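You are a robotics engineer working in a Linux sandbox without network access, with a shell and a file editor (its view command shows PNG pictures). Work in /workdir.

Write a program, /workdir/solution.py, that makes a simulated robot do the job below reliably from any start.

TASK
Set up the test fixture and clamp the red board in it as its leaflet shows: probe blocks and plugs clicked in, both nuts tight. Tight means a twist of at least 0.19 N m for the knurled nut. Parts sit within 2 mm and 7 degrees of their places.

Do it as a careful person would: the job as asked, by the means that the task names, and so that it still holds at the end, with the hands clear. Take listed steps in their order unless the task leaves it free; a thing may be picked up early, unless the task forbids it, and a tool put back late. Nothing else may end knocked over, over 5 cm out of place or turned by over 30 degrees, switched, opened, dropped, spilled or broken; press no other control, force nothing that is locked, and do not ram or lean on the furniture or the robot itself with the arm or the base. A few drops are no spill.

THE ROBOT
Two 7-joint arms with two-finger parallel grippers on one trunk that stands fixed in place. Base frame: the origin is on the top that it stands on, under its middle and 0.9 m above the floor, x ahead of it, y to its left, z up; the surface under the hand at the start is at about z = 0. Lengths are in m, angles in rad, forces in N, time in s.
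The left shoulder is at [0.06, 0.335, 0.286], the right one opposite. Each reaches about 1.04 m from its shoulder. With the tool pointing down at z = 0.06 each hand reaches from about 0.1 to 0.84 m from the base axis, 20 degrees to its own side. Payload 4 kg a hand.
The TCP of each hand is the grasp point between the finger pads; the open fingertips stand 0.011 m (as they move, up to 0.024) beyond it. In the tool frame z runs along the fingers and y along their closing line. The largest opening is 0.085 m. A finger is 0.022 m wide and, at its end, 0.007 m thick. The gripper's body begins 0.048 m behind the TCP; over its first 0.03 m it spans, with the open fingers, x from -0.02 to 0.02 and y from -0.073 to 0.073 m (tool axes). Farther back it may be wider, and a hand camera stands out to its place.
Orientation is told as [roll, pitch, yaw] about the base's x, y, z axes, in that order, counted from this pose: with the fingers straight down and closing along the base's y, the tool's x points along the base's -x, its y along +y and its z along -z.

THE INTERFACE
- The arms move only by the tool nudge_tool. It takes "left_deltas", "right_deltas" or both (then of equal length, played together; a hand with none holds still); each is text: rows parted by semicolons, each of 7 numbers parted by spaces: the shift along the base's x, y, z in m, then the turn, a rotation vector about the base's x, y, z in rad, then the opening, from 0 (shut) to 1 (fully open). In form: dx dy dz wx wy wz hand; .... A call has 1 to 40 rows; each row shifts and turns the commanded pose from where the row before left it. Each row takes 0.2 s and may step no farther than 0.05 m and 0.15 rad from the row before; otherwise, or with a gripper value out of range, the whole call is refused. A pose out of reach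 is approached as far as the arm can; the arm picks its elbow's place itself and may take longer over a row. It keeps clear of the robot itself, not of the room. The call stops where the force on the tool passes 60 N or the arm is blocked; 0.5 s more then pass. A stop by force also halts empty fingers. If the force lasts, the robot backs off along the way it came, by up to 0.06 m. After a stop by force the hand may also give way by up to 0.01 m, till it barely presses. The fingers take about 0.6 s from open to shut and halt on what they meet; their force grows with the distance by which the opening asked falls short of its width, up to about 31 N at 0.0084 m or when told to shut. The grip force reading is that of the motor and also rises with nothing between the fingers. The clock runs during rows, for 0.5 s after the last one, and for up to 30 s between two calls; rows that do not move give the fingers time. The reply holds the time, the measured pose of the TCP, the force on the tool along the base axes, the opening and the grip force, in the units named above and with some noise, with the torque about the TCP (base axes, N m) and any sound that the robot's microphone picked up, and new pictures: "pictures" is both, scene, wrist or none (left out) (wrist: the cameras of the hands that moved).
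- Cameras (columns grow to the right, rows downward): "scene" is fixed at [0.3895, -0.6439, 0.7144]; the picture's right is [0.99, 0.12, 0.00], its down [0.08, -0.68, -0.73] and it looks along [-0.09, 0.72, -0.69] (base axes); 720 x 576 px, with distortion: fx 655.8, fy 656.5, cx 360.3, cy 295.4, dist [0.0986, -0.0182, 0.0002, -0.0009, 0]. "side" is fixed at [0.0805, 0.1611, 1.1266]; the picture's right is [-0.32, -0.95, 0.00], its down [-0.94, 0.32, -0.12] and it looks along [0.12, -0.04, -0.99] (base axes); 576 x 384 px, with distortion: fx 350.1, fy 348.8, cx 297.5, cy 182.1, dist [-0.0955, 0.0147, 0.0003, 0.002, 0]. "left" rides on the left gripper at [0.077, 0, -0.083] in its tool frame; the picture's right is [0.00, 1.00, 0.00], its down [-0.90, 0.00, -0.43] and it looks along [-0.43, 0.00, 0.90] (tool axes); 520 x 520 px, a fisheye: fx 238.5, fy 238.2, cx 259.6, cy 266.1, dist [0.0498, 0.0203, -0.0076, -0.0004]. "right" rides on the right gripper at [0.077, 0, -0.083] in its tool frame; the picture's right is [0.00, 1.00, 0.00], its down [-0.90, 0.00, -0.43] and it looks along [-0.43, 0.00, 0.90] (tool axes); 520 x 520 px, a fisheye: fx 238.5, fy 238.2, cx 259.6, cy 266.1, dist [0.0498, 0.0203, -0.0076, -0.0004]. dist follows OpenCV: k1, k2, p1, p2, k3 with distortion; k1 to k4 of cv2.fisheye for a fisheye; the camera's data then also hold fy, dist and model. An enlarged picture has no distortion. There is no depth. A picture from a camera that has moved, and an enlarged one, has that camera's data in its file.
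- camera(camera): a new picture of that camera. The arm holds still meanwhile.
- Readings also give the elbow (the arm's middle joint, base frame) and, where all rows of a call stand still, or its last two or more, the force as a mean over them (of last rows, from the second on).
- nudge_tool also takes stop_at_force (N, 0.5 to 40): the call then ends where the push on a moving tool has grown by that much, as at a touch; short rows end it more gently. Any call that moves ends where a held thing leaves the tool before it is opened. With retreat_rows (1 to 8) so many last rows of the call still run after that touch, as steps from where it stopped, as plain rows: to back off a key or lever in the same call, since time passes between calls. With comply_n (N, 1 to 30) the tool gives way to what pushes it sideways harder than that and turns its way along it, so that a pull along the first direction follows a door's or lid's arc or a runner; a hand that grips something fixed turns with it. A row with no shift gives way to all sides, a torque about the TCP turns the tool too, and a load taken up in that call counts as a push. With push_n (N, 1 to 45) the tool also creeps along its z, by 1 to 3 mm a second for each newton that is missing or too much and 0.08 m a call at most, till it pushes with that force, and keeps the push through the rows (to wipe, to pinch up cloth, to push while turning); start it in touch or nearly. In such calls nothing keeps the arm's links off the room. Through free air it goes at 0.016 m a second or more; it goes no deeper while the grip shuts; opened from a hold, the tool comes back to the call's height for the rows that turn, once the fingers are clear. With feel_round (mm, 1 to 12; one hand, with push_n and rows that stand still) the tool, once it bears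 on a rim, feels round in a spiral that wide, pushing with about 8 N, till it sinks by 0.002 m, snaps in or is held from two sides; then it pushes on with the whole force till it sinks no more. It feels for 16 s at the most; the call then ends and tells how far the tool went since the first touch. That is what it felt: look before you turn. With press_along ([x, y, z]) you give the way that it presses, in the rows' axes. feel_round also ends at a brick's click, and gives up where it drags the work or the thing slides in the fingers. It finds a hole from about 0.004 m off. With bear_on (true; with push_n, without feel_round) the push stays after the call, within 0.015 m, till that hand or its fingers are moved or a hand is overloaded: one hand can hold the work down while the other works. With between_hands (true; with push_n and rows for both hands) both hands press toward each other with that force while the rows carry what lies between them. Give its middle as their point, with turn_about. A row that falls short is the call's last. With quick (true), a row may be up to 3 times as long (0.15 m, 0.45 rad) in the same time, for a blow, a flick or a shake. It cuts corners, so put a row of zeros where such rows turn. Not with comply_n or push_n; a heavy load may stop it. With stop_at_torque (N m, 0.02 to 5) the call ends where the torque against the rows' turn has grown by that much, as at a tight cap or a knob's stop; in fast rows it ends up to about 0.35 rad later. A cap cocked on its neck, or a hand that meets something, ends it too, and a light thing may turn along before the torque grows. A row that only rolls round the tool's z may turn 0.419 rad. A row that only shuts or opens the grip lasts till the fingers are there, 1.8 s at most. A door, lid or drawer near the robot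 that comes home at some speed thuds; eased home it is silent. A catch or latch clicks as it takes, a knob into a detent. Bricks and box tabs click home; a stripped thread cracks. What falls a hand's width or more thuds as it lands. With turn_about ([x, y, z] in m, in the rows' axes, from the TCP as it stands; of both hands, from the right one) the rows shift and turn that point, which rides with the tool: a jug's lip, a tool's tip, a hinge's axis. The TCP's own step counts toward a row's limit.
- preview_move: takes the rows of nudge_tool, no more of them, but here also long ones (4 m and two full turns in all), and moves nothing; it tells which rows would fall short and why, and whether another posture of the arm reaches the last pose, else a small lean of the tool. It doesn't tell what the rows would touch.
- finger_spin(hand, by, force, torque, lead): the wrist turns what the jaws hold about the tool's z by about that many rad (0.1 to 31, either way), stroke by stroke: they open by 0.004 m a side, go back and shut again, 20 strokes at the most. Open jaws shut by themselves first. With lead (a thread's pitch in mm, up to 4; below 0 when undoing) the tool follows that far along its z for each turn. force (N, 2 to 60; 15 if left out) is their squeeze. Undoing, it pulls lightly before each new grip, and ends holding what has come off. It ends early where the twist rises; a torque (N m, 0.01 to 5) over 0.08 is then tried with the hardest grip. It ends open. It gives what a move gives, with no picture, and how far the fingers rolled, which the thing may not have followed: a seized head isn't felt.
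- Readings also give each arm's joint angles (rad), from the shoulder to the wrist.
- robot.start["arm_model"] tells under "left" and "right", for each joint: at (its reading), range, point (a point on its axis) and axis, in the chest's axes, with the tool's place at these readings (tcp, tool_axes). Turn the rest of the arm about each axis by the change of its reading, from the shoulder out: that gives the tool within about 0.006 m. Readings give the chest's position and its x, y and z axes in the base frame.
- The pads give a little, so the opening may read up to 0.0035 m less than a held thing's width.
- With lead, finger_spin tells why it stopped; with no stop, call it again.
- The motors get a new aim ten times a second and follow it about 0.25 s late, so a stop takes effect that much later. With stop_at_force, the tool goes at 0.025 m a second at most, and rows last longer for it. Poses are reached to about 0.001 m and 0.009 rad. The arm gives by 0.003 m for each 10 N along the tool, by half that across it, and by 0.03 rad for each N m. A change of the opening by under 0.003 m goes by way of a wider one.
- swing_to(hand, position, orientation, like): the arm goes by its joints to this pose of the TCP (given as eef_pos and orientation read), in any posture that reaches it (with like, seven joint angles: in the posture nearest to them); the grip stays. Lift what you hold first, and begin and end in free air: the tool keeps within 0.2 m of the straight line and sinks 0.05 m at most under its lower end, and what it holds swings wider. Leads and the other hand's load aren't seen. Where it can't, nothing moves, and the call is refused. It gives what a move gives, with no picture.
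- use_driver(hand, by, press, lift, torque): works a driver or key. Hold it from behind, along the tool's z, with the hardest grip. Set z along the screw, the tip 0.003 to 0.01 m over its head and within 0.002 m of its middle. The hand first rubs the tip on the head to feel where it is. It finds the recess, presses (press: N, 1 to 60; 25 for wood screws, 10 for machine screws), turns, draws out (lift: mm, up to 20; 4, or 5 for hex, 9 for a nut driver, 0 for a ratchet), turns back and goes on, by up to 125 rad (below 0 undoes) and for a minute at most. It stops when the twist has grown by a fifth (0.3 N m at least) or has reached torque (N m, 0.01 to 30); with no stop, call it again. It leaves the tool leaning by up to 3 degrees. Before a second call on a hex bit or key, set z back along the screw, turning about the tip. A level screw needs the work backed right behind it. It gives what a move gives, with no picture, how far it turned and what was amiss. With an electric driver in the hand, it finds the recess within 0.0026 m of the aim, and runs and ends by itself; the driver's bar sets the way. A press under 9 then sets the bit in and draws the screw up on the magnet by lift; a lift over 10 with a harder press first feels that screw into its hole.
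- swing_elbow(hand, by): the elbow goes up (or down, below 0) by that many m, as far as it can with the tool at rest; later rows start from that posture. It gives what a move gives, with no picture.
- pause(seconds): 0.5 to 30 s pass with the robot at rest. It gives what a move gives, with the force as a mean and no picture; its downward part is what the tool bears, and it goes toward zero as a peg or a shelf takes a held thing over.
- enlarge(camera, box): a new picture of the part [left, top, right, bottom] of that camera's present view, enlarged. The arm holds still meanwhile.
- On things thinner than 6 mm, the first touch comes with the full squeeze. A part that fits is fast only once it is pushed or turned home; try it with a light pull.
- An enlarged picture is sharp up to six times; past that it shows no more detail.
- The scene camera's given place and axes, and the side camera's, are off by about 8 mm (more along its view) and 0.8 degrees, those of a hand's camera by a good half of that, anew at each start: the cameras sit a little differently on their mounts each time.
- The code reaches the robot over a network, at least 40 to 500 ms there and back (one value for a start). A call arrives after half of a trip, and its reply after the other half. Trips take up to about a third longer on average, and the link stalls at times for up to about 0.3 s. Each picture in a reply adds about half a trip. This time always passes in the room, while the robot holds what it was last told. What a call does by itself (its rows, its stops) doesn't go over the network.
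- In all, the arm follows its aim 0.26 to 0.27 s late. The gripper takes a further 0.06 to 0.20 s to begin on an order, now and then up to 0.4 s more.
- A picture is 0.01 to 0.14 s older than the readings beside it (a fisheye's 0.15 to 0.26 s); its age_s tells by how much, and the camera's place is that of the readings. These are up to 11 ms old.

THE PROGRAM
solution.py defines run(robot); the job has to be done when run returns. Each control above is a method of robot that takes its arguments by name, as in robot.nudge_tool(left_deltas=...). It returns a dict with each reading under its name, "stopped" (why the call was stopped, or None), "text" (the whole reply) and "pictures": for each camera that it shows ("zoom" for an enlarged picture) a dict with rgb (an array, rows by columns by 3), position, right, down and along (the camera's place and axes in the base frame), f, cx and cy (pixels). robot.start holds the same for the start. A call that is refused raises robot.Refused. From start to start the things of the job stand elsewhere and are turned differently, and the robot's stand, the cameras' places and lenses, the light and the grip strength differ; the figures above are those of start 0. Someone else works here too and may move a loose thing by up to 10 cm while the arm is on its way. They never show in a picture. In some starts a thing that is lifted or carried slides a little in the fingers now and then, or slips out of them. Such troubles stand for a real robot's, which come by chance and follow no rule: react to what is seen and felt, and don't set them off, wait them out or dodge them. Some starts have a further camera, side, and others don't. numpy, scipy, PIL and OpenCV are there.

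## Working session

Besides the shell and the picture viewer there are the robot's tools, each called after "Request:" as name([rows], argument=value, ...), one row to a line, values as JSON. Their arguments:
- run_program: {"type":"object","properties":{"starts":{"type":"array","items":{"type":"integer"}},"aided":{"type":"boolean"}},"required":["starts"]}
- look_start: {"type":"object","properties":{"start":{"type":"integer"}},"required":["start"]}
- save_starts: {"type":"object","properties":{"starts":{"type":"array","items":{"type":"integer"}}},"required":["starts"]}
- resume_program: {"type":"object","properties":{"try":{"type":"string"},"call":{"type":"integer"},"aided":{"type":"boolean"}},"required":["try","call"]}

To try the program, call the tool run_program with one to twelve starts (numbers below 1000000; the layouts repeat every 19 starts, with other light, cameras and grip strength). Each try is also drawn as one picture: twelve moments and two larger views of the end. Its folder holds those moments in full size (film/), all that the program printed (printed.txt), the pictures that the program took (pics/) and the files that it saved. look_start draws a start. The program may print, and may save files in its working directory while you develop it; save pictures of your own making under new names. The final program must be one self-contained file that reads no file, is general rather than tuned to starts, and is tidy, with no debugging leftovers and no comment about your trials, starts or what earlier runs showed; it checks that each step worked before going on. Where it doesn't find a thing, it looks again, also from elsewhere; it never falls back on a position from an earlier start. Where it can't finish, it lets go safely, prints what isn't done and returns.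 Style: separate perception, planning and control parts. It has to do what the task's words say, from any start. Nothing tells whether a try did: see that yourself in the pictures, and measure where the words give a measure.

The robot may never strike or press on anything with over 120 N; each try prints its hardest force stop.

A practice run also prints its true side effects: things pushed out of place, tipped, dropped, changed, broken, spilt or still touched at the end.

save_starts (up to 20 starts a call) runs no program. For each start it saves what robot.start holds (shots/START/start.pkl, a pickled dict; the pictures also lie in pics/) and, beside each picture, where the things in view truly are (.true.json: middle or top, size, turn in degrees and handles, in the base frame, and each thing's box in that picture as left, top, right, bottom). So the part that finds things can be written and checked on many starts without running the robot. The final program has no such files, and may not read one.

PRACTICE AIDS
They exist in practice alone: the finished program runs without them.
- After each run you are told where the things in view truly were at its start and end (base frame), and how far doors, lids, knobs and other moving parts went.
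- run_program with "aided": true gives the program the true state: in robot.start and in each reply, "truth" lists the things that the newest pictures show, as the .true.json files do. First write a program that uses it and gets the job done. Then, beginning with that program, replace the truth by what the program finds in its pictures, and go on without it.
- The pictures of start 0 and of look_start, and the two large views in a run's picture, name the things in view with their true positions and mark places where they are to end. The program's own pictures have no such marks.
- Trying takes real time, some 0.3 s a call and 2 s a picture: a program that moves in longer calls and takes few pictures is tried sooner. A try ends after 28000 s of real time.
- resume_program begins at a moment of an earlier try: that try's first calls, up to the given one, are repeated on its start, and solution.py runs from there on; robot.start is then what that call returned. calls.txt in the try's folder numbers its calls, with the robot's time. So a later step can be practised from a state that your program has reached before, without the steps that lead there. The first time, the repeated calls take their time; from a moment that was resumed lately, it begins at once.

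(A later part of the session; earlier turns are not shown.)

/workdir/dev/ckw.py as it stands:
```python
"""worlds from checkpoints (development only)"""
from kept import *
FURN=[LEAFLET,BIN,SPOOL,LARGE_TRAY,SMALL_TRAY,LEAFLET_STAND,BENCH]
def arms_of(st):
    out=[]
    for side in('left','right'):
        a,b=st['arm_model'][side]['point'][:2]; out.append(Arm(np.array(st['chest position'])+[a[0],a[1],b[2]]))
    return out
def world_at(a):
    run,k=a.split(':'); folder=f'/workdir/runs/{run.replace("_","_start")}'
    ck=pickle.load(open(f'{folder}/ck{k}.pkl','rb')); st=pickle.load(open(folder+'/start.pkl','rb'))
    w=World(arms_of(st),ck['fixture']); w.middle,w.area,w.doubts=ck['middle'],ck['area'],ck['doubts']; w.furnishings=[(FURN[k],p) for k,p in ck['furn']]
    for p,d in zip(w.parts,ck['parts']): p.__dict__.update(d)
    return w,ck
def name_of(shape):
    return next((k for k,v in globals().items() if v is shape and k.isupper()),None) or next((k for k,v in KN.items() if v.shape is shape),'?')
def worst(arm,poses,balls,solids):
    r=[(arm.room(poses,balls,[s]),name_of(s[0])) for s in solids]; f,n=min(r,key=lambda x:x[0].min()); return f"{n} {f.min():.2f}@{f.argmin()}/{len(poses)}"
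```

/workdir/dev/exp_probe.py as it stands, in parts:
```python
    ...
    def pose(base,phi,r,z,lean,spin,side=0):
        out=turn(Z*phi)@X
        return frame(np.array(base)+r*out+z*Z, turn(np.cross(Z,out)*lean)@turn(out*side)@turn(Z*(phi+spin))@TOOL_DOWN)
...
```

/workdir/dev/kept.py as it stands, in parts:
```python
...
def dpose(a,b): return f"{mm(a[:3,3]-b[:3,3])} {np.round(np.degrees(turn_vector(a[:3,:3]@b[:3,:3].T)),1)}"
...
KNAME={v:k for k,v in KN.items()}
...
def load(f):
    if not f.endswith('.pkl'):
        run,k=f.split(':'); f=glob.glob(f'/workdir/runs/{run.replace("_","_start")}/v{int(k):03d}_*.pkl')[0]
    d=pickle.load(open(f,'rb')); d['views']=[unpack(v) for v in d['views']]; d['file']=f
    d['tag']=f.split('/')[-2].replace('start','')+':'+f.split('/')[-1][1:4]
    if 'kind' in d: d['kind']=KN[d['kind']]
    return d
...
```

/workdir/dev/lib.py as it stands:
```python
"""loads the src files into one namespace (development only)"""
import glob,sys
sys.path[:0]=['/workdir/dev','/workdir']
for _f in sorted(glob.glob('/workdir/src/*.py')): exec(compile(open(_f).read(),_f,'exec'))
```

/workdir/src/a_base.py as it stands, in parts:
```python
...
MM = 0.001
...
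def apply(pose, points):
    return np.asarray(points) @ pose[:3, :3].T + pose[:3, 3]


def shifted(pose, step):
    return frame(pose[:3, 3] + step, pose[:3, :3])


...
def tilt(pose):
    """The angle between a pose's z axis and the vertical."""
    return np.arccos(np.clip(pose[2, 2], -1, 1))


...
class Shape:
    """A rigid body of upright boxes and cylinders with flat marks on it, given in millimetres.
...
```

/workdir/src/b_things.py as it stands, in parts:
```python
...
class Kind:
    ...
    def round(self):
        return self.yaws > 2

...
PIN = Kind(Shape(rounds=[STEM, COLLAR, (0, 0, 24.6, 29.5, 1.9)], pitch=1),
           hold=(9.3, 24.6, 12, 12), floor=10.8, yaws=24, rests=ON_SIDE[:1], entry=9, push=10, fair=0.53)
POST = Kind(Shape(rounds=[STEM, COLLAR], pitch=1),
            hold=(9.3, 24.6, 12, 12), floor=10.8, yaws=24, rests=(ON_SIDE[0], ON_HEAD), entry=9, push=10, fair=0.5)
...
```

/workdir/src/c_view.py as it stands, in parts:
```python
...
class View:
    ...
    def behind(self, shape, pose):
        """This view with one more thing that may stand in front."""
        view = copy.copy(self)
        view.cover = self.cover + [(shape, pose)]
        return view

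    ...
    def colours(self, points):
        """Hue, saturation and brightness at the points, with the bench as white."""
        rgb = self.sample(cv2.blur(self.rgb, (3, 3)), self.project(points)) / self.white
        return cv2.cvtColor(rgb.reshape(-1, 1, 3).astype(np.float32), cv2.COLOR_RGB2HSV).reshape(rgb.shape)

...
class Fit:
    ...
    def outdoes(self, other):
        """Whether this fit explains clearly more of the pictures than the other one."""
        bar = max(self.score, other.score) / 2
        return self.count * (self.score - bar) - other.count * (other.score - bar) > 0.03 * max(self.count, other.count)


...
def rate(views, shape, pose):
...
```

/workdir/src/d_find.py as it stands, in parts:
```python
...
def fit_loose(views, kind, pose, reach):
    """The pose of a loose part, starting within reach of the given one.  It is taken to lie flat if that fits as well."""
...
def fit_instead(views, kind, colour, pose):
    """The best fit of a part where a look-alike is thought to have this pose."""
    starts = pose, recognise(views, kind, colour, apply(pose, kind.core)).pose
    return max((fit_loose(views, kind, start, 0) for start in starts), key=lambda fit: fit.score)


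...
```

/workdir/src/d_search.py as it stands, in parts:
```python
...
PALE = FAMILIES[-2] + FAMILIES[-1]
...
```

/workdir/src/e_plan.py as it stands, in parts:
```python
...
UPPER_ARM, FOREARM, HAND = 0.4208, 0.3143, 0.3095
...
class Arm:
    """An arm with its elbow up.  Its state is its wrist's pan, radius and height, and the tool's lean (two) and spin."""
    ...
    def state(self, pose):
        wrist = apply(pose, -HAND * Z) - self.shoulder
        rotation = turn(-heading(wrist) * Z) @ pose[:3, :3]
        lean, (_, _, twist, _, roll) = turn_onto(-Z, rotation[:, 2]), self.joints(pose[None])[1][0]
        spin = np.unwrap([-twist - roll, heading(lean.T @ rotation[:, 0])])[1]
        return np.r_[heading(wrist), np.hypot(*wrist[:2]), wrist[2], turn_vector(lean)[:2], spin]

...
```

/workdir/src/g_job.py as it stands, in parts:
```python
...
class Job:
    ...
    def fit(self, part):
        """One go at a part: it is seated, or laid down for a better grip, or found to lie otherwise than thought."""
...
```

View /workdir/dev/a.png

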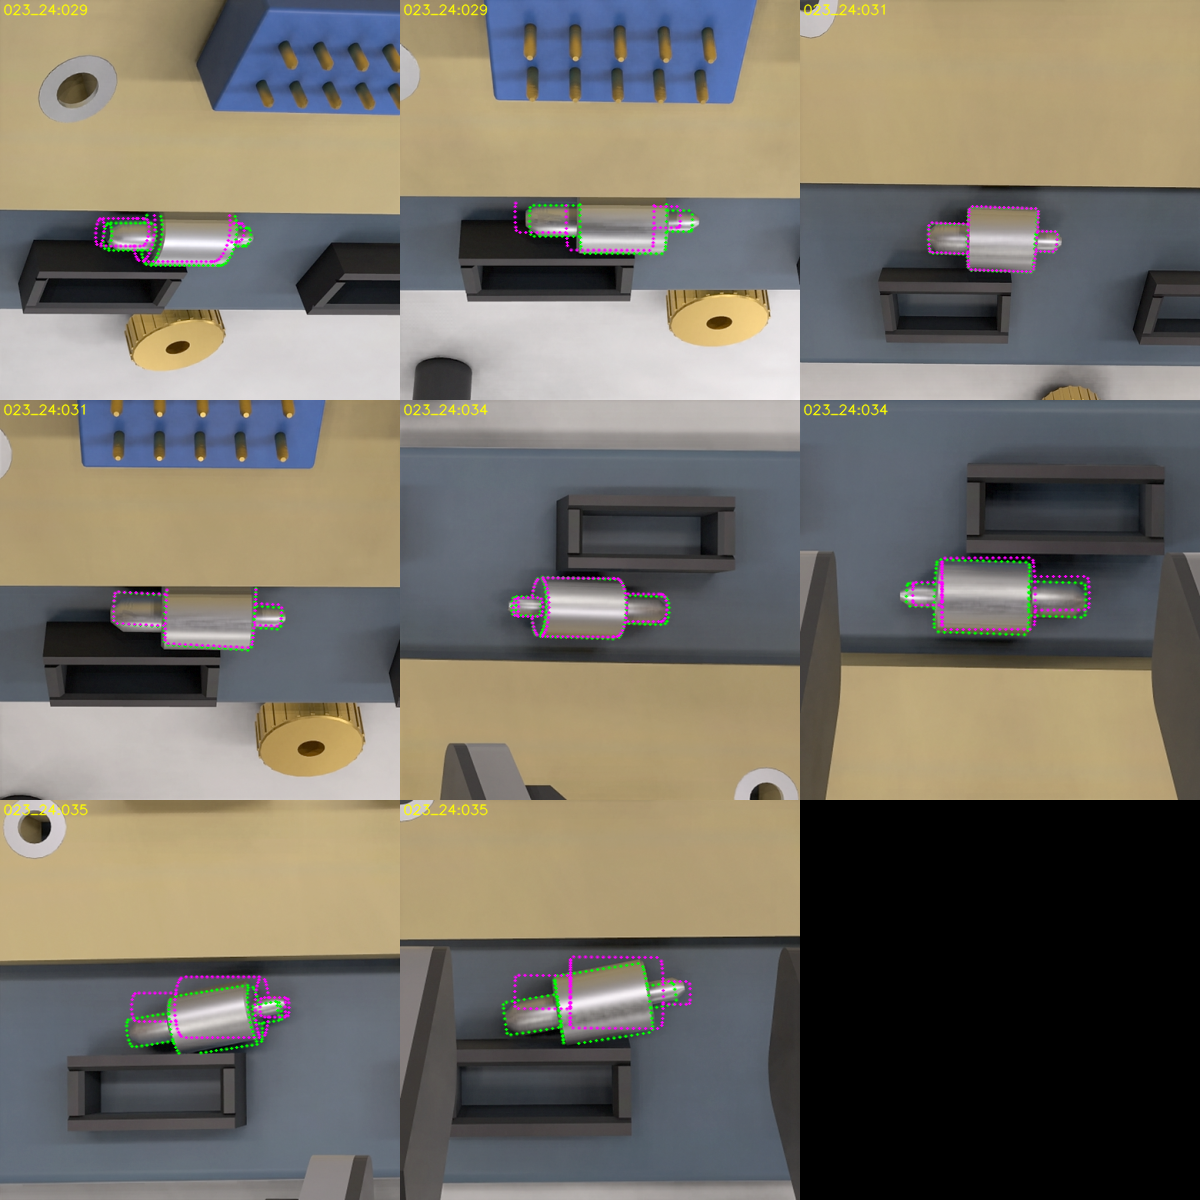

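```bash
cd /workdir/dev && cat > t28.py <<'E'
from kept import *
import sys
for a in sys.argv[1:]:
    d=load(a); v=d['views']; fit=fit_loose(v,d['kind'],d['fit'],0)
    print(a,KNAME[d['kind']],round(fit.score,2),fit.count,[ (np.round(x.colours(apply(fit.pose,d['kind'].core)[None]),2)) for x in v])
    for sort in PALE:
        if sort[0] is d['kind']: continue
        s=fit_instead(v,*sort,fit.pose); print('   ',KNAME[sort[0]],round(s.score,2),s.count,s.outdoes(fit),dpose(s.pose,fit.pose))
E
OMP_NUM_THREADS=1 python3 t28.py 023_24:29 023_24:30 023_24:31 023_24:34 023_24:35; cat ../src/c_view.py | sed -n 1,241p
```

```text
023_24:29 pin 0.66 184 [array([[222.27,   0.05,   0.78]], dtype=float32), array([[26.61,  0.03,  0.52]], dtype=float32)]
    post 0.71 154 False [0.4 0.2 0.3] [ 0.6 -0.  -1.2]
    plug 0.38 76 False [ -6.9  -7.8 -29. ] [ -36.5 -113.    86.5]
023_24:30 pin 0.73 258 [array([[224.53,   0.08,   1.12]], dtype=float32), array([[8.84, 0.02, 0.67]], dtype=float32)]
    post 0.77 203 False [-0.2 -0.1 -0.5] [-1.2  0.   0.4]
    plug 0.37 90 False [  1.6  -7.8 -32.1] [-67.3 -68.   71.5]
023_24:31 pin 0.63 190 [array([[229.84,   0.06,   0.93]], dtype=float32), array([[36.76,  0.03,  0.5 ]], dtype=float32)]
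    post 0.74 190 True [0.6 0.5 2.1] [ 5.   0.  -1.4]
    plug 0.44 140 False [  6. -11. -19.] [-66.6 -67.1  69.8]
023_24:34 pin 0.72 217 [array([[234.9 ,   0.04,   0.86]], dtype=float32), array([[219.33,   0.03,   0.67]], dtype=float32)]
    post 0.76 211 True [0.  0.2 0.3] [ 2.1 -0.   0. ]
    plug 0.47 124 False [  1.8 -20.7 -26.2] [-73.2 -63.3  76. ]
023_24:35 pin 0.72 244 [array([[221.19,   0.03,   0.83]], dtype=float32), array([[229.36,   0.05,   1.06]], dtype=float32)]
    post 0.75 206 False [-0.1 -0.1 -0.3] [-0.9 -0.2  0.2]
    plug 0.58 116 False [  7.5  -0.6 -19.4] [-55.5 -82.1  47.2]


# ======================================================================================================================
# Perception: pictures, and fitting shapes to their edges
# ======================================================================================================================

def bench_white(rgb):
    """The colour of the bench, which is the largest bright thing in a wide picture."""
    pixels = rgb[::3, ::3].reshape(-1, 3).astype(np.float32)
    brightness = pixels.sum(1)
    low, high = np.percentile(brightness, [75, 92])
    return np.median(pixels[(brightness >= low) & (brightness <= high)], axis=0)


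class View:
    """A picture with its camera.

    mount corrects the camera's given pose, cover lists the (shape, pose) pairs that may stand in front of things,
    white is the colour in which this camera shows the bench, and filled marks the pixels that hold something.
    """

    def __init__(self, picture, mount=np.eye(4), cover=(), white=None, filled=None):
        left, _, right = np.linalg.svd(np.array([picture[k] for k in ("right", "down", "along")]).T)
        self.given = frame(picture["position"], left @ right)
        self.pose = self.given @ mount
        self.focal = np.array([picture["f"], picture.get("fy", picture["f"])])
        self.centre = np.array([picture["cx"], picture["cy"]])
        self.fisheye = np.array(picture["dist"], float) if picture.get("model") == "fisheye" else None
        self.rgb = picture["rgb"]
        self.cover = list(cover)
        self.white = bench_white(self.rgb) if white is None else white
        self.filled = np.ones(self.rgb.shape[:2], np.uint8) if filled is None else filled.astype(np.uint8)
        if self.fisheye is not None:
            self.filled = cv2.circle(0 * self.filled, self.centre.astype(int), int(0.55 * len(self.rgb)), 1, -1)
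        self._tensors = {}

    @property
    def eye(self):
        return self.pose[:3, 3]

    def project(self, points):
        local = (points - self.eye) @ self.pose[:3, :3]
        if self.fisheye is None:
            return local[..., :2] / np.maximum(local[..., 2:], 1e-3) * self.focal + self.centre
        off = length_of(local[..., :2])[..., None] + 1e-12
        angle = np.arctan2(off, local[..., 2:])
        bent = angle * np.polyval([*self.fisheye[::-1], 1], np.minimum(angle, 1.5) ** 2)
        return local[..., :2] / off * bent * self.focal + self.centre

    def rays(self, pixels):
        flat = (np.asarray(pixels, float) - self.centre) / self.focal
        if self.fisheye is None:
            return unit(np.concatenate([flat, np.ones_like(flat[..., :1])], -1)) @ self.pose[:3, :3].T
        angles = np.linspace(0, 1.5, 300)
        angle = np.interp(np.linalg.norm(flat, axis=-1, keepdims=True),
                          angles * np.polyval([*self.fisheye[::-1], 1], angles ** 2), angles)
        return np.concatenate([unit(flat) * np.sin(angle), np.cos(angle)], -1) @ self.pose[:3, :3].T

    def on_level(self, pixels, level):
        rays = self.rays(pixels)
        return self.eye + rays * ((level - self.eye[2]) / np.minimum(rays[..., 2:], -1e-3))

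    def pixel_size(self, point):
        return np.linalg.norm(point - self.eye) / self.focal[0]

    def shows(self, points, margin=0.5 * MM):
        """Which points are inside the picture and not covered."""
        pixels = self.project(points)
        inside = (pixels > 3) & (pixels < np.array(self.rgb.shape[1::-1]) - 4)
        shown = inside[..., 0] & inside[..., 1]
        shown[shown] = self.filled[tuple(pixels[shown].astype(int).T[::-1])] > 0
        for shape, pose in self.cover:
            back = inverse(pose)
            shown[shown] = ~shape.hides(apply(back, points[shown]), apply(back, self.eye), margin)
        return shown

    def behind(self, shape, pose):
        """This view with one more thing that may stand in front."""
        view = copy.copy(self)
        view.cover = self.cover + [(shape, pose)]
        return view

    def around(self, point, radius):
        """The part of this view that shows a ball, with no more cover than may hide some of it."""
        ball = point + radius * np.array(list(itertools.product(np.linspace(-1, 1, 5), repeat=3)))
        pixels, size = self.project(ball), np.array(self.rgb.shape[1::-1])
        low = np.clip(pixels.min(0), 0, size - 16).astype(int)
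        high = np.clip(pixels.max(0), low + 16, size).astype(int)
        part, window = copy.copy(self), np.s_[low[1]:high[1], low[0]:high[0]]
        part.rgb, part.filled, part.centre, part._tensors = self.rgb[window], self.filled[window], self.centre - low, {}
        part.cover = [(shape, pose) for shape, pose in self.cover
                      if shape.hides(apply(inverse(pose), ball), apply(inverse(pose), self.eye), radius / 4).any()]
        return part

    def sample(self, image, pixels):
        flat = pixels.reshape(-1, pixels.shape[-2], 2).astype(np.float32, copy=False)
        values = cv2.remap(image, flat, None, cv2.INTER_LINEAR, borderMode=cv2.BORDER_REPLICATE)
        return values.reshape(*pixels.shape[:-1], *image.shape[2:])

    def colours(self, points):
        """Hue, saturation and brightness at the points, with the bench as white."""
        rgb = self.sample(cv2.blur(self.rgb, (3, 3)), self.project(points)) / self.white
        return cv2.cvtColor(rgb.reshape(-1, 1, 3).astype(np.float32), cv2.COLOR_RGB2HSV).reshape(rgb.shape)

    def tensor(self, blur):
        """Products of the colour gradients (xx, xy, yy) at this blur, and the contrast that counts as an edge."""
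        if blur not in self._tensors:
            image = cv2.GaussianBlur(np.log(self.rgb.astype(np.float32) + 25), (0, 0), blur)
            gx, gy = (cv2.Sobel(image, -1, *order, scale=blur / 8) for order in ((1, 0), (0, 1)))
            products = np.dstack([dot(gx, gx), dot(gx, gy), dot(gy, gy)]) / 3
            noise = np.sqrt(np.percentile(products[::4, ::4, 0] + products[::4, ::4, 2], 30))
            self._tensors[blur] = products, max(0.008, 2.8 * noise)
        return self._tensors[blur]

    def contrast(self, pixels, normals, blur):
        """The contrast across the normals at the pixels, in units of what counts as an edge."""
        products, threshold = self.tensor(blur)
        xx, xy, yy = np.moveaxis(self.sample(products, pixels), -1, 0)
        u, v = np.moveaxis(normals.astype(np.float32), -1, 0)
        across = np.maximum(xx * u * u + 2 * xy * u * v + yy * v * v, 0)
        return np.maximum(np.sqrt(across) - np.sqrt(np.maximum(xx + yy - across, 0)), 0) / threshold


class Outline:
    """The points of a shape's edges that a view shows, with the picture's edges that lie beside them."""

    def __init__(self, view, shape, pose):
        points, tangents = shape.edges(apply(inverse(pose), view.eye))
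        shown = view.shows(apply(pose, points))
        self.view, self.points = view, points[shown]
        self.pixels = view.project(apply(pose, self.points))
        along = unit(view.project(apply(pose, self.points + 1e-4 * tangents[shown])) - self.pixels)
        self.normals = along[:, ::-1] * [1, -1]

    def probe(self, reach):
        """Finds the picture's edges within reach (in pixels) of each point: their offsets and their weights."""
        blur = 1.0 if reach < 14 else 2.0
        steps = np.arange(-np.ceil(reach / blur) - 1, np.ceil(reach / blur) + 2) * blur
        profile = self.view.contrast(self.pixels[:, None] + steps[:, None] * self.normals[:, None],
                                     self.normals[:, None], blur)
        before, here, after = profile[:, :-2], profile[:, 1:-1], profile[:, 2:]
        summits = 0.5 * (after - before) / np.maximum(2 * here - before - after, 1e-6)
        self.offsets = steps[1:-1] + blur * summits.clip(-1, 1)
        self.weights = np.where((here > before) & (here >= after), here ** 2 / (1 + here ** 2), 0)
        self.strengths = self.weights * (1 + 0.3 * np.log1p(here))

    def moved(self, pose):
        return dot(self.view.project(apply(pose, self.points)) - self.pixels, self.normals)

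    def pull(self, pose, spread):
        """For each point, how far the picture's edges pull it along its normal, and how firmly."""
        misses = self.offsets - self.moved(pose)[:, None]
        shares = self.strengths * np.exp(-0.5 * (misses / spread) ** 2)
        total = shares.sum(1)
        return (shares * misses).sum(1) / (total + 1e-9), total / (total + 0.2)

    def support(self, spread):
        return (self.weights * np.exp(-0.5 * (self.offsets / spread) ** 2)).max(1)


@dataclass
class Fit:
    """A fitted pose, the share of the shape's edges that the pictures bear out, and how many points were in view."""
    pose: np.ndarray
    score: float = 0.0
    count: int = 0

    def outdoes(self, other):
        """Whether this fit explains clearly more of the pictures than the other one."""
        bar = max(self.score, other.score) / 2
        return self.count * (self.score - bar) - other.count * (other.score - bar) > 0.03 * max(self.count, other.count)


def outlines(views, shape, pose):
    return [o for o in (Outline(view, shape, pose) for view in views) if len(o.points) >= 8]


def nudged(shape, pose, step):
    """The pose shifted by step[:3] and turned about the shape's middle by step[3:]."""
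    middle, rotation = apply(pose, shape.middle), turn(step[3:])
    return frame(middle + step[:3] + rotation @ (pose[:3, 3] - middle), rotation @ pose[:3, :3])


def rate(views, shape, pose):
    supports = [np.zeros(0)]
    for outline in outlines(views, shape, pose):
        spread = max(0.9, 0.3 * MM / outline.view.pixel_size(apply(pose, shape.middle)))
        outline.probe(min(13.0, 3 * spread))
        supports.append(outline.support(spread))
    supports = np.concatenate(supports)
    return Fit(pose, supports.sum() / (len(supports) + 5), len(supports))


def refine(views, shape, pose, freedom, reach=2 * MM, axes=np.eye(3)):
    """Fits the shape to the edges in the views, starting within reach of the pose.

    freedom gives the likely size of its shifts along, and of its turns about, the three axes.
    """
    basis = np.kron(np.eye(2), axes) * freedom
    step, start = np.zeros(6), pose
    for size in (reach / 2, reach / 5, 0.15 * MM):
        found = outlines(views, shape, pose)
        spreads, slopes = [], []
        trials = [nudged(shape, start, basis @ (step + 0.01 * e)) for e in np.eye(6)]
        for outline in found:
            spreads.append(max(0.8, size / outline.view.pixel_size(apply(pose, shape.middle))))
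            outline.probe(3 * spreads[-1])
            slopes.append(np.array([outline.moved(trial) / 0.01 for trial in trials]).T)
        for _ in range(4):
            normal, right = np.eye(6), -step
            for outline, spread, slope in zip(found, spreads, slopes):
                pull, firmness = outline.pull(pose, spread)
                weighted = slope.T * firmness * min(1, 40 / len(pull)) / spread ** 2
                normal, right = normal + weighted @ slope, right + weighted @ pull
            step = step + np.linalg.solve(normal, right)
            pose = nudged(shape, start, basis @ step)
    return rate(views, shape, pose)


def slide(views, shape, pose, steps, grain):
    """Scores the pose shifted by each of the steps, which are about grain apart."""
    total, count = np.zeros(len(steps)), 5
    for outline in outlines(views, shape, pose):
        middle = apply(pose, shape.middle)
        every = max(1, len(outline.points) // 50)
        blur = min((1.0, 2.0, 4.0), key=lambda b: abs(b - 0.5 * grain / outline.view.pixel_size(middle)))
        if grain > 5 * MM:
            pixels = outline.view.project(apply(pose, outline.points[::every]) + steps[:, None])
        else:
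            moves = outline.view.project(middle + steps) - outline.view.project(middle)
            pixels = outline.pixels[::every].astype(np.float32) + moves[:, None].astype(np.float32)
        contrast = outline.view.contrast(pixels, outline.normals[::every], blur)
        contrast *= outline.view.sample(outline.view.filled, pixels)
        total += (contrast ** 2 / (2 + contrast ** 2)).sum(1)
        count += contrast.shape[1]
    return total / count


def grid(reach, grain, first=X, second=Y):
    line = np.arange(-round(reach / grain), round(reach / grain) + 1) * grain
    return np.array([a * first + b * second for a in line for b in line if np.hypot(a, b) <= reach + grain / 2])
```

```bash
cd /workdir/dev && ls -d ../runs/*/ | tail -30 | xargs -n1 basename | tr '\n' ' '; cat > t29.py <<'E'
from kept import *
from multiprocessing import Pool
TIP=Shape(rounds=[(0,0,24.6,29.5,1.9)],pitch=0.5)
def tip(v,pose):
    vs=[x.behind(POST.shape,shifted(pose,-0.8*MM*pose[:3,2])) for x in v]
    return rate(vs,TIP,pose)
def one(f):
    d=load(f)
    if d['kind'] not in (PIN,POST): return None
    v=d['views']; a=fit_loose(v,POST,d['fit'],0); b=fit_loose(v,PIN,d['fit'],0)
    if max(a.score,b.score)<0.45: return None
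    T=d['truth']; name='?'
    if T:
        T=T['things'] if isinstance(T,dict) else T; m=apply(a.pose,POST.shape.middle); t=min(T,key=lambda t:np.linalg.norm(t['centre']-m)); name=t['name'][:5] if np.linalg.norm(t['centre']-m)<0.012 else 'none'
    t1,t2=tip(v,a.pose),tip(v,b.pose)
    return d['tag'],KNAME[d['kind']],name,round(np.degrees(tilt(a.pose))),round(a.score,2),round(b.score,2),a.outdoes(b),b.outdoes(a),round(t1.score,2),t1.count,round(t2.score,2)
if __name__=='__main__':
    fs=sorted(f for r in ('017','020','021','023') for f in glob.glob(f'/workdir/runs/{r}_*/v*_confirm.pkl'))
    with Pool(2) as P: R=[r for r in P.map(one,fs,4) if r]
    pickle.dump(R,open('/tmp/tips.pkl','wb'))
    for k in ('pin','post'):
        for lying in (0,1):
            S=[r for r in R if r[1]==k and (r[3]>30)==lying]
            print(k,'lying' if lying else 'standing',len(S),'tip',np.sort([r[8] for r in S]),'\n  wrong by outdoes',[r[0] for r in S if (r[6] if k=='pin' else r[7])])
    for r in R:
        if (r[1]=='pin')!=(r[8]>0.35): print(r)
E
OMP_NUM_THREADS=1 python3 t29.py
```

```text
015_start14 015_start15 015_start17 015_start18 016_start0 016_start3 016_start6 016_start9 017_start20 017_start27 017_start33 017_start34 018_start27 019_start27 020_start29 020_start35 020_start39 020_start46 021_start21 021_start24 021_start48 021_start54 022_start100 022_start101 022_start102 022_start103 023_start21 023_start24 023_start48 023_start54 pin standing 35 tip [0.01 0.02 0.3  0.32 0.34 0.39 0.44 0.46 0.46 0.51 0.54 0.55 0.55 0.58 0.58 0.58 0.59 0.59 0.65 0.65 0.67 0.68 0.69 0.69 0.69 0.71 0.71 0.72 0.73 0.73 0.74 0.74 0.76 0.79 0.8 ] 
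  wrong by outdoes ['023_24:032', '023_24:033']
pin lying 25 tip [0.   0.   0.27 0.32 0.37 0.38 0.39 0.41 0.43 0.43 0.43 0.43 0.44 0.47 0.49 0.49 0.5  0.52 0.53 0.54 0.54 0.56 0.57 0.62 0.69] 
  wrong by outdoes ['023_24:034']
post standing 34 tip [0.   0.01 0.01 0.01 0.01 0.01 0.01 0.01 0.01 0.01 0.01 0.02 0.02 0.02 0.02 0.02 0.03 0.03 0.03 0.03 0.03 0.04 0.04 0.05 0.07 0.07 0.08 0.08 0.09 0.13 0.19 0.19 0.2  0.37] 
  wrong by outdoes []
post lying 24 tip [0.02 0.03 0.05 0.06 0.07 0.07 0.07 0.08 0.08 0.1  0.1  0.11 0.13 0.13 0.13 0.15 0.16 0.18 0.19 0.19 0.21 0.21 0.22 0.23] 
  wrong by outdoes []
('021_21:028', 'pin', 'locat', 7, np.float64(0.66), np.float64(0.6), np.False_, np.True_, np.float64(0.34), 117, np.float64(0.75))
('021_21:039', 'pin', 'locat', 5, np.float64(0.61), np.float64(0.61), np.False_, np.True_, np.float64(0.32), 116, np.float64(0.7))
('021_48:024', 'pin', 'locat', 90, np.float64(0.62), np.float64(0.6), np.False_, np.False_, np.float64(0.27), 43, np.float64(0.27))
('021_48:040', 'post', 'suppo', 0, np.float64(0.83), np.float64(0.71), np.False_, np.False_, np.float64(0.37), 96, np.float64(0.38))
('021_54:031', 'pin', 'locat', 90, np.float64(0.64), np.float64(0.63), np.False_, np.True_, np.float64(0.32), 49, np.float64(0.38))
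('023_21:028', 'pin', 'locat', 90, np.float64(0.62), np.float64(0.63), np.False_, np.False_, np.float64(0.0), 0, np.float64(0.0))
('023_21:029', 'pin', 'locat', 90, np.float64(0.64), np.float64(0.64), np.False_, np.False_, np.float64(0.0), 0, np.float64(0.0))
('023_21:035', 'pin', 'locat', 3, np.float64(0.48), np.float64(0.53), np.False_, np.True_, np.float64(0.3), 97, np.float64(0.72))
('023_24:032', 'pin', 'suppo', 0, np.float64(0.72), np.float64(0.56), np.True_, np.False_, np.float64(0.02), 118, np.float64(0.02))
('023_24:033', 'pin', 'suppo', 0, np.float64(0.69), np.float64(0.54), np.True_, np.False_, np.float64(0.01), 116, np.float64(0.01))
```

```bash
cd /workdir/dev && cat dry.py && cat ed.py
```

```text
"""a dry job: the real planning and sequencing on an ideal robot (development only)"""
from ckw import *
import time
LOG=[]
class DryHand(Hand):
    def __init__(s,side,arm,pose):
        s.side,s.arm,s.pose=side,arm,pose; s.elbow=arm.elbows(pose[None])[0]; s.opening=s.width=FULL_OPENING; s.held=None; s.gripped=0; s.sounds=set(); s.report=''; s.rows=0
    def play(s,poses,still=0,**o):
        if len(poses):
            P=np.array(poses); st=s.arm.strain(P); s.rows+=len(P)
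            if st.max()>=1: LOG.append(f"STRAIN {s.side} {st.max():.2f}@{st.argmax()}/{len(P)} {np.round(s.arm.joints(P[[st.argmax()]])[1][0],2)}")
            s.pose=P[-1]; s.elbow=s.arm.elbows(P[-1:])[0]
        if s.opening: s.width=s.opening
        return True
    def look(s,*a): return s.pose
    def holds(s,w): return w>0
    def raise_elbow(s): pass
    def tighten(s,level): return True
    def press(s,force,feel=None): s.pose=shifted(s.pose,-0.008*Z)
class DryJob(Job):
    def __init__(s,world,poses,busy=1):
        s.world=world; s.hands=[DryHand(n,a,p) for n,a,p in zip(('left','right'),world.arms,poses)]; s.busy=s.hands[busy]; s.eyes=[]
    def measure(s,part,views): part.vague=False
    def sits(s,part,views): return part.fast
    def take(s,hand,part,grip): super().take(hand,part,grip); hand.width=grip.width
    def aim(s,hand,part,goal): return s.world.fixture@goal@inverse(hand.held[1])
    def drive(s,hand,part,level,feel): hand.pose=frame([*hand.pose[:2,3],level],hand.pose[:3,:3]); return True
    def search(s,part): raise Trouble('LOST')
_ti=Trouble.__init__
def _t(self,*a): _ti(self,*a); LOG.append(a[0])
Trouble.__init__=_t
_plan=World.plan
def _p(w,part,busy):
    r=_plan(w,part,busy); LOG.append('none' if r is None else f"{'LR'[w.arms.index(r.arm)]}{'' if r.seating else '>'}{r.cost:.1f}/{np.degrees(np.arccos(-r.pick[2,2])):.0f}/{np.degrees(np.arccos(-(r.goal@r.grip.tool)[2,2])):.0f}"); return r
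World.plan=_p
def do_part(job,part,goes=6):
    LOG.clear()
    for _ in range(goes):
        part.goes+=1
        try: job.fit(part)
        except Trouble: job.recover(part)
        if part.seated or part.pose is None: break
    return list(LOG)
def job_at(a):
    w,ck=world_at(a); return DryJob(w,[h['pose'] for h in ck['hands']],ck['busy'])
if __name__=='__main__':
    import sys
    for a in sys.argv[1:]:
        job=job_at(a); part=next(p for p in job.world.parts if not p.seated); t0=time.time()
        _mw=Job.make_way
        def mw(s,busy,way,margin):
            r=_mw(s,busy,way,margin)
            if r<0.01:
                idle=s.other(busy); b=busy.balls(); b[:,4]=0.05
                LOG.append(f"way {r:.3f} idle {np.round(idle.arm.state(idle.pose),2)} {[round(float(0.05*busy.arm.room(way,b,[x]).min()),3) for x in idle.solids()]}")
            return r
        DryJob.make_way=mw
        print(a,part.name,*do_part(job,part,3),part.seated,f'{time.time()-t0:.0f}s',sep='\n  ')
_route=Arm.route
def _r(arm,start,goal,balls,solids):
    r=_route(arm,start,goal,balls,solids)
    if r is None:
        b=np.c_[balls[:,:4],balls[:,4].clip(0.025)]; rows=[]; tight=arm.room(np.array([start,goal]),b,solids)
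        for height in (0.1,0.17,0.27):
            up,down=(arm.state(shifted(pose,Z*max(0.025*np.clip(1-free,0,1),height-pose[2,3]))) for pose,free in zip((start,goal),tight))
            P=arm.path([arm.state(start),up,down,arm.state(goal)]); rows.append(f"{worst(arm,P,b,solids)} s{arm.strain(P).max():.1f}@{arm.strain(P).argmax()}")
        LOG.append(f"\n     #{mm(start[:3,3]).astype(int)}->{mm(goal[:3,3]).astype(int)} {tight} {rows}")
    return r
Arm.route=_r
def sub(f,a,b,n=1):
    f='/workdir/src/'+f if '/' not in f else f
    s=open(f).read(); assert s.count(a)==n,(f,a,s.count(a)); open(f,'w').write(s.replace(a,b))
def block(f,start,end,new):
    """replaces from the line that begins with start up to (not including) the one that begins with end"""
    f='/workdir/src/'+f; s=open(f).read(); assert s.count(start)==1,(start,s.count(start)); i=s.index(start); j=s.index(end,i+1) if end else len(s)
    open(f,'w').write(s[:i]+new+s[j:])
```

```bash
cd /workdir && python3 dev/show.py '023_start[45]*' 'TROUBLE|DROP|STAGE|None|END|again' | cut -c1-110 | awk '{printf "%s | ", $0; if (NR%2==0) print ""}' | sed 's/ real [0-9]*//g; s/ short 0//g'
```

```text
== 023_start48 | [101 142s] DROP red probe block 11 16 [410.6 561.1 100.] | 
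[103 147s] TROUBLE the left hand was stopped on its way | [130 191s] TROUBLE the fingers met something | 
[135 198s] again red probe block | [135 198s] PLAN red probe block L STAGE 3.0 lean 36 54 w 29.7 | 
[148 241s] again red probe block | [171 273s] DROP yellow probe block 8 19 [431.9 568.9 135.] | 
[173 277s] TROUBLE the left hand was stopped on its way | [221 335s] DROP blue probe block 7 13 [254.2 479.5 132.7] | 
[223 339s] TROUBLE the left hand was stopped on its way | [241 360s] TROUBLE it was not found | 
[286 388s] PLAN blue probe block L STAGE 1.6 lean 9 9 w 28.4 | [294 431s] TROUBLE the fingers missed it | 
[296 434s] PLAN blue probe block L STAGE 1.68 lean 9 9 w 28.4 | [300 467s] again blue probe block | 
[300 467s] PLAN blue probe block L STAGE 2.21 lean 36 54 w 29.7 | [313 495s] again blue probe block | 
[326 514s] l 5 push25 f3 [327.9 477.9 62.8] F [0.3, 0.2, 0.6] w 0.03 went: [-0.0004, -0.0003, -0.0008] | heard | [342 540s] l 5 push25 f3 [326.7 433.9 63.8] F [0.2, -0.6, 0.9] w 0.0159 went: [-0.0019, -0.0003, -0.0077] | he | 
[349 549s] TROUBLE it is not where it was | [384 612s] again front locating pin | 
[403 642s] DROP back locating pin 13 18 [366.6 462.7 170.] | [405 648s] TROUBLE the left hand was stopped on its way | 
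[432 672s] PLAN back locating pin L STAGE 0.21 lean 4 0 w 12.0 | [444 708s] again back locating pin | 
[462 746s] again back locating pin | [478 780s] TROUBLE it is not where it was | 
[500 806s] PLAN back support post L STAGE 1.14 lean 27 27 w 24.6 | [512 849s] again back support post | 
[527 876s] again back support post | [546 912s] DROP front support post 5 14 [403. 634. 135.] | 
[548 916s] TROUBLE the left hand was stopped on its way | [568 927s] TROUBLE it was not found | 
[599 954s] PLAN front support post L STAGE 2.52 lean 27 63 w 12.0 | [611 983s] again front support post | 
[625 1012s] l 5 push10 f3 [313.5 394.6 65.1] F [-1.3, 0.8, 1.0] w 0.0116 went: [0.0005, -0.001, 0.0001] | row  | [652 1058s] DROP left stop sleeve 5 8 [391.8 580.2 170.] | 
[654 1062s] TROUBLE the left hand was stopped on its way | [673 1079s] TROUBLE it was not found | 
[720 1137s] l 5 push8 f3 [345.9 545.7 75.3] F [0.0, -0.1, 0.8] w 0.0174 went: [0.0013, -0.001, -0.0585] | row  | [730 1150s] DROP right stop sleeve 8 18 [177.5 560.8 169.9] | 
[732 1154s] TROUBLE the left hand was stopped on its way | [761 1209s] l 5 push8 f3 [342. 361.2 77.8] F [-0.6, 2.4, 0.8] w 0.0168 went: [0.0003, -0.0008, 0.0] | row 5 (l | 
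[771 1223s] DROP pressure plate 3 12 [366.5 200.2 170.] | [773 1227s] TROUBLE the left hand was stopped on its way | 
[815 1307s] DROP left knurled nut 5 11 [268.5 692. 170.] | [817 1311s] TROUBLE the left hand was stopped on its way | 
[844 1336s] TROUBLE the left hand was stopped on its way | [903 1770s] PLAN purple plug R STAGE 0.99 lean 18 18 w 34.0 | 
[916 1830s] again purple plug | [931 1865s] l 5 push25 f3 [263.5 490.6 67.4] F [-1.1, -1.0, 1.3] w 0.0147 went: [0.0013, -0.0007, -0.0054] | h | 
[948 1894s] r 5 push25 f3 [261.9 417.2 71.] F [0.5, -1.9, 0.8] w 0.0148 went: [0.0003, 0.0015, -0.0047] | hear | [951 1896s] again white plug | 
[959 1910s] END | == 023_start54 | 
[106 172s] again red probe block | [140 238s] l 5 push25 f3 [261.8 214.5 63.3] F [0.7, 0.0, 1.7] w 0.0297 went: [-0.0031, -0.0001, -0.0078] | hea | 
[151 255s] DROP blue probe block 2 12 [436.1 142.2 135.] | [153 258s] TROUBLE the left hand was stopped on its way | 
[171 278s] PLAN blue probe block L STAGE 0.61 lean 0 0 w 29.7 | [184 333s] again blue probe block | 
[184 333s] PLAN blue probe block R STAGE 2.02 lean 45 45 w 29.7 | [198 366s] again blue probe block | 
[222 408s] DROP orange probe block 18 21 [307.4 219.3 134.8] | [224 416s] TROUBLE the left hand was stopped on its way | 
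[245 436s] TROUBLE it was not found | [316 539s] DROP front locating pin 2 16 [540. 494.3 135.] | 
[318 542s] TROUBLE the left hand was stopped on its way | [355 600s] l 5 push10 f3 [324.6 147.7 59.2] F [0.5, 0.0, 1.7] w 0.0119 went: [0.0024, 0.0011, -0.0075] | row 5 | 
[357 603s] again front locating pin | [393 682s] DROP back support post 3 11 [289. 305.8 170.] | 
[395 685s] TROUBLE the right hand was stopped on its way | [417 714s] TROUBLE it was not found | 
[462 777s] PLAN back support post L STAGE 4.76 lean 27 63 w 12.0 | [475 822s] again back support post | 
[479 835s] again back support post | [494 869s] again back support post | 
[500 880s] TROUBLE the fingers met something | [523 930s] DROP front support post 3 7 [350.4 302.9 135.] | 
[525 933s] TROUBLE the right hand was stopped on its way | [552 959s] PLAN front support post L STAGE 0.71 lean 8 9 w 24.6 | 
[558 977s] TROUBLE the fingers met something | [560 980s] PLAN front support post L STAGE 0.74 lean 9 9 w 24.6 | 
[572 1010s] again front support post | [588 1045s] again front support post | 
[608 1081s] DROP red board 10 14 [286.3 137.6 169.8] | [610 1086s] TROUBLE the left hand was stopped on its way | 
[631 1111s] TROUBLE it was not found | [697 1210s] DROP left stop sleeve 7 18 [425.1 407.3 170.] | 
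[699 1214s] TROUBLE the left hand was stopped on its way | [723 1241s] again left stop sleeve | 
[723 1241s] PLAN left stop sleeve L STAGE 2.14 lean 46 45 w 17.8 | [737 1277s] again left stop sleeve | 
[750 1312s] l 5 push8 f3 [277.6 100.6 76.] F [-0.4, -0.2, 0.2] w 0.0182 went: [0.0009, 0.0008, 0.0] | row 5 (l | [768 1356s] r 5 push8 f3 [266.1 284.6 79.1] F [0.5, 1.4, -0.2] w 0.0182 went: [-0.0002, -0.0012, 0.0] | row 5  | 
[795 1423s] DROP left knurled nut 10 14 [333.8 139.2 170.] | [797 1428s] TROUBLE the left hand was stopped on its way | 
[822 1459s] PLAN left knurled nut R STAGE 0.16 lean 8 9 w 26.0 | [827 1472s] again left knurled nut | 
[827 1472s] PLAN left knurled nut R STAGE 1.05 lean 3 45 w 26.0 | [840 1510s] again left knurled nut | 
[861 1736s] PLAN right knurled nut R STAGE 0.33 lean 18 18 w 26.0 | [874 1767s] again right knurled nut | 
[909 2018s] r 5 push25 f3 [357.3 161.3 67.7] F [-0.4, -0.2, 0.2] w 0.0148 went: [0.0, -0.0009, -0.0059] | hear | [919 2036s] DROP white plug 4 11 [216.1 228.9 169.5] | 
[921 2040s] TROUBLE the right hand was stopped on its way | [942 2076s] TROUBLE it was not found | 
[982 2129s] PLAN white plug R STAGE 0.69 lean 18 18 w 14.5 | [996 2194s] again white plug | 
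[996 2194s] PLAN white plug R STAGE 2.14 lean 63 27 w 34.0 | [1009 2226s] again white plug | 
[1023 2260s] l 5 push25 f3 [372.9 229.9 66.8] F [-0.2, 0.0, 1.7] w 0.034 went: [0.0026, 0.0005, -0.0072] | hea | [1026 2263s] again white plug | 
[1035 2280s] END | 
```

```bash
cd /workdir && python3 dev/show.py 023_start48 838 852 -j | cut -c1-300; python3 dev/show.py 023_start48 344 385 | cut -c1-200;  python3 dev/show.py 023_start54 475 523 | cut -c1-200
```

```text
== 023_start48
[840 1329s] confirm v090 0.79 [-0.5 0.2 -0.3] [1.6 -2.5 0] at [263.5 695.7 20.4] tilt 1 true[0.5 -0.7 0.6] t0
[843 1334s] took w 24.0 of 26.0 [-0.5 0 -1.3]
[844 1336s] l 11 [307.2 639.7 171.8] F [3.2, -1.8, -0.3] w 0.0 [-0.78, 0.368, 0.157, 1.883, -0.068, 0.899, 1.648] row 7 (left hand): the held thing left the tool
[844 1336s] TROUBLE the left hand was stopped on its way
== 023_start48
[345 543s] fixture v028 0.8 127 [0 -0.6 0] [0. 0 0.2]
[345 543s] seated? v029 0.82 81 [0. 0.7 0] [0 0 -0.4] true[-0.3 0 0] t0
[345 543s] SEATED orange probe block
[345 543s] PLAN front locating pin L seat 0.36 lean 9 9 w 12.0 short 0 real 1088
[349 549s] confirm v030 0.0 [-20.5 20.4 5.9] [81.5 45.2 45.] at [91.8 583.4 5.9] tilt 90 true[-10.8 5.6 0.1] t90
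[349 549s] TROUBLE it is not where it was
[369 576s] NOTE steel-pin:0.47 n 1 lost []
[369 576s] PLAN front locating pin L seat 3.26 lean 45 45 w 12.0 short 4.0 real 1180
[373 590s] confirm v031 0.6 [0.8 0.3 0] [0 0 1.3] at [81.7 589.7 5.9] tilt 90 true[-0.7 -0.7 0.1] t90
[376 597s] took w 11.8 of 12.0 [-0.2 0 -0.7]
[378 604s] fixture v032 0.7 268 [-0.8 0.1 0.1] [0 0 -0.1]
[379 604s] held v033 0.82 60 [0 0.7 0] [-0.1 0.5 -0.1] true[0.4 -0.1 0.4] t1
[382 609s] drive True heights [7.1 -1.7 -1.8] moved [-0.2 0.8 -8.9] [0 -0.1 0.1]
[384 612s] again front locating pin
[384 612s] PLAN front locating pin L seat 0.11 lean 0 0 w 12.0 short 0 real 1228
== 023_start54
[475 822s] again back support post
[475 822s] PLAN back support post L seat 3.07 lean 36 54 w 12.0 short 4.0 real 1515
[479 835s] confirm v046 0.6 [1.8 2.8 -3.9] [0.1 0 -1.7] at [461.2 298. 5.9] tilt 90 true[-0.2 0 0.1] t90
[479 835s] again back support post
[479 835s] PLAN back support post L seat 3.24 lean 36 54 w 12.0 short 4.0 real 1532
[483 843s] confirm v047 0.69 [0.1 -0.3 0] [0 0 -1.2] at [461.1 297.8 5.9] tilt 90 true[-0.1 0.2 0.1] t90
[486 852s] took w 12.0 of 12.0 [0 0 -0.7]
[488 859s] fixture v048 0.44 291 [1.2 0 -0.1] [0 0 -0.3]
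[489 859s] held v049 0.72 57 [0.6 0.6 -0.3] [-0.1 -0.2 0.1] true[-0.5 -0.2 0.2] t2
[492 865s] drive True heights [8.4 0.7 -1.7] moved [-0.3 -0.9 -10.1] [0.2 -0.1 0.1]
[494 869s] again back support post
[494 869s] PLAN back support post L seat 0.25 lean 9 9 w 12.0 short 0 real 1577
[498 874s] fixture v050 0.56 309 [-1.1 -0.9 0.2] [0. 0 0.]
[498 874s] seated? v051 0.74 134 [0.1 0.3 0] [0 0 0.] true[0.5 0.2 -0.3] t0
[498 874s] confirm v052 0.74 [-0.3 -0.5 -1.8] [-0.9 -0.1 0] at [242.7 133.7 39.8] tilt 1 true[0.3 0.3 -0.8] t0
[500 880s] l 5 {'stop_at_force': 6} [242.1 137.5 69.1] F [-0.3, -0.5, 0.4] w 0.0215 row 4 (left hand): the force on the tool changed by as much as was asked; the commanded pose now lies on the row's l
[500 880s] TROUBLE the fingers met something
[501 882s] PLAN back support post R seat 0.11 lean 1 0 w 12.0 short 0 real 1593
[506 896s] fixture v053 0.82 118 [-0.5 1. 0.2] [0 0 0.3]
[506 896s] seated? v054 0.7 134 [0.1 0.1 0] [0 0 0.] true[0.7 -0.6 -0.3] t0
[506 896s] confirm v055 0.66 [-0.5 0.9 -0.1] [0.1 0.6 0] at [242.4 134.6 39.7] tilt 1 true[0.6 -0.6 -0.7] t0
[509 904s] took w 12.0 of 12.0 [-0.1 0 1.1]
[511 907s] drive True heights [0.4 0.3 0.2] moved [-0.1 0 -0.2] [0 -0.1 0]
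[515 913s] fixture v056 0.82 25 [-0.1 0 0] [0 0 0.1]
[515 913s] seated? v057 0.72 67 [0 0.2 0] [0 0 -0.] true[-0.3 -0.5 -0.3] t0
[515 913s] SEATED back support post
[515 913s] PLAN front support post R seat 0.31 lean 9 9 w 12.0 short 0 real 1627
[520 923s] confirm v058 0.7 [-0.1 0.3 0] [0 0 -0.] at [400.6 346.1 12.3] tilt 0 true[0.4 -1.1 -0.3] t0
[523 930s] took w 12.0 of 12.0 [-1. 0 1.5]
[523 930s] DROP front support post 3 7 [350.4 302.9 135.]
```

```bash
cd /workdir/dev && cat > t30.py <<'E'
from t23 import *
import dry
_r0=Arm.route
def _r(arm,start,goal,balls,solids):
    r=_r0(arm,start,goal,balls,solids)
    if r is None: print('NOROUTE',arm.shoulder,arm.state(start),arm.state(goal),'wrist',apply(goal,-HAND*Z)); raise SystemExit
    return r
Arm.route=_r
one((int(sys.argv[1]),1))
E
(OMP_NUM_THREADS=1 timeout 400 python3 t30.py 8 & OMP_NUM_THREADS=1 timeout 400 python3 t30.py 14; wait) 2>&1 | tail
```

```text
NOROUTE [0.06 0.33 0.29] [ 0.24  0.3   0.02  0.03  0.47 -0.07] [-2.34  0.25 -0.09  0.79  0.77 -3.94] wrist [-0.12  0.15  0.19]
NOROUTE [0.06 0.33 0.29] [-0.9   0.45  0.02 -0.04  0.47  0.08] [-2.26  0.26 -0.08  0.85  0.7  -4.02] wrist [-0.11  0.13  0.2 ]
```

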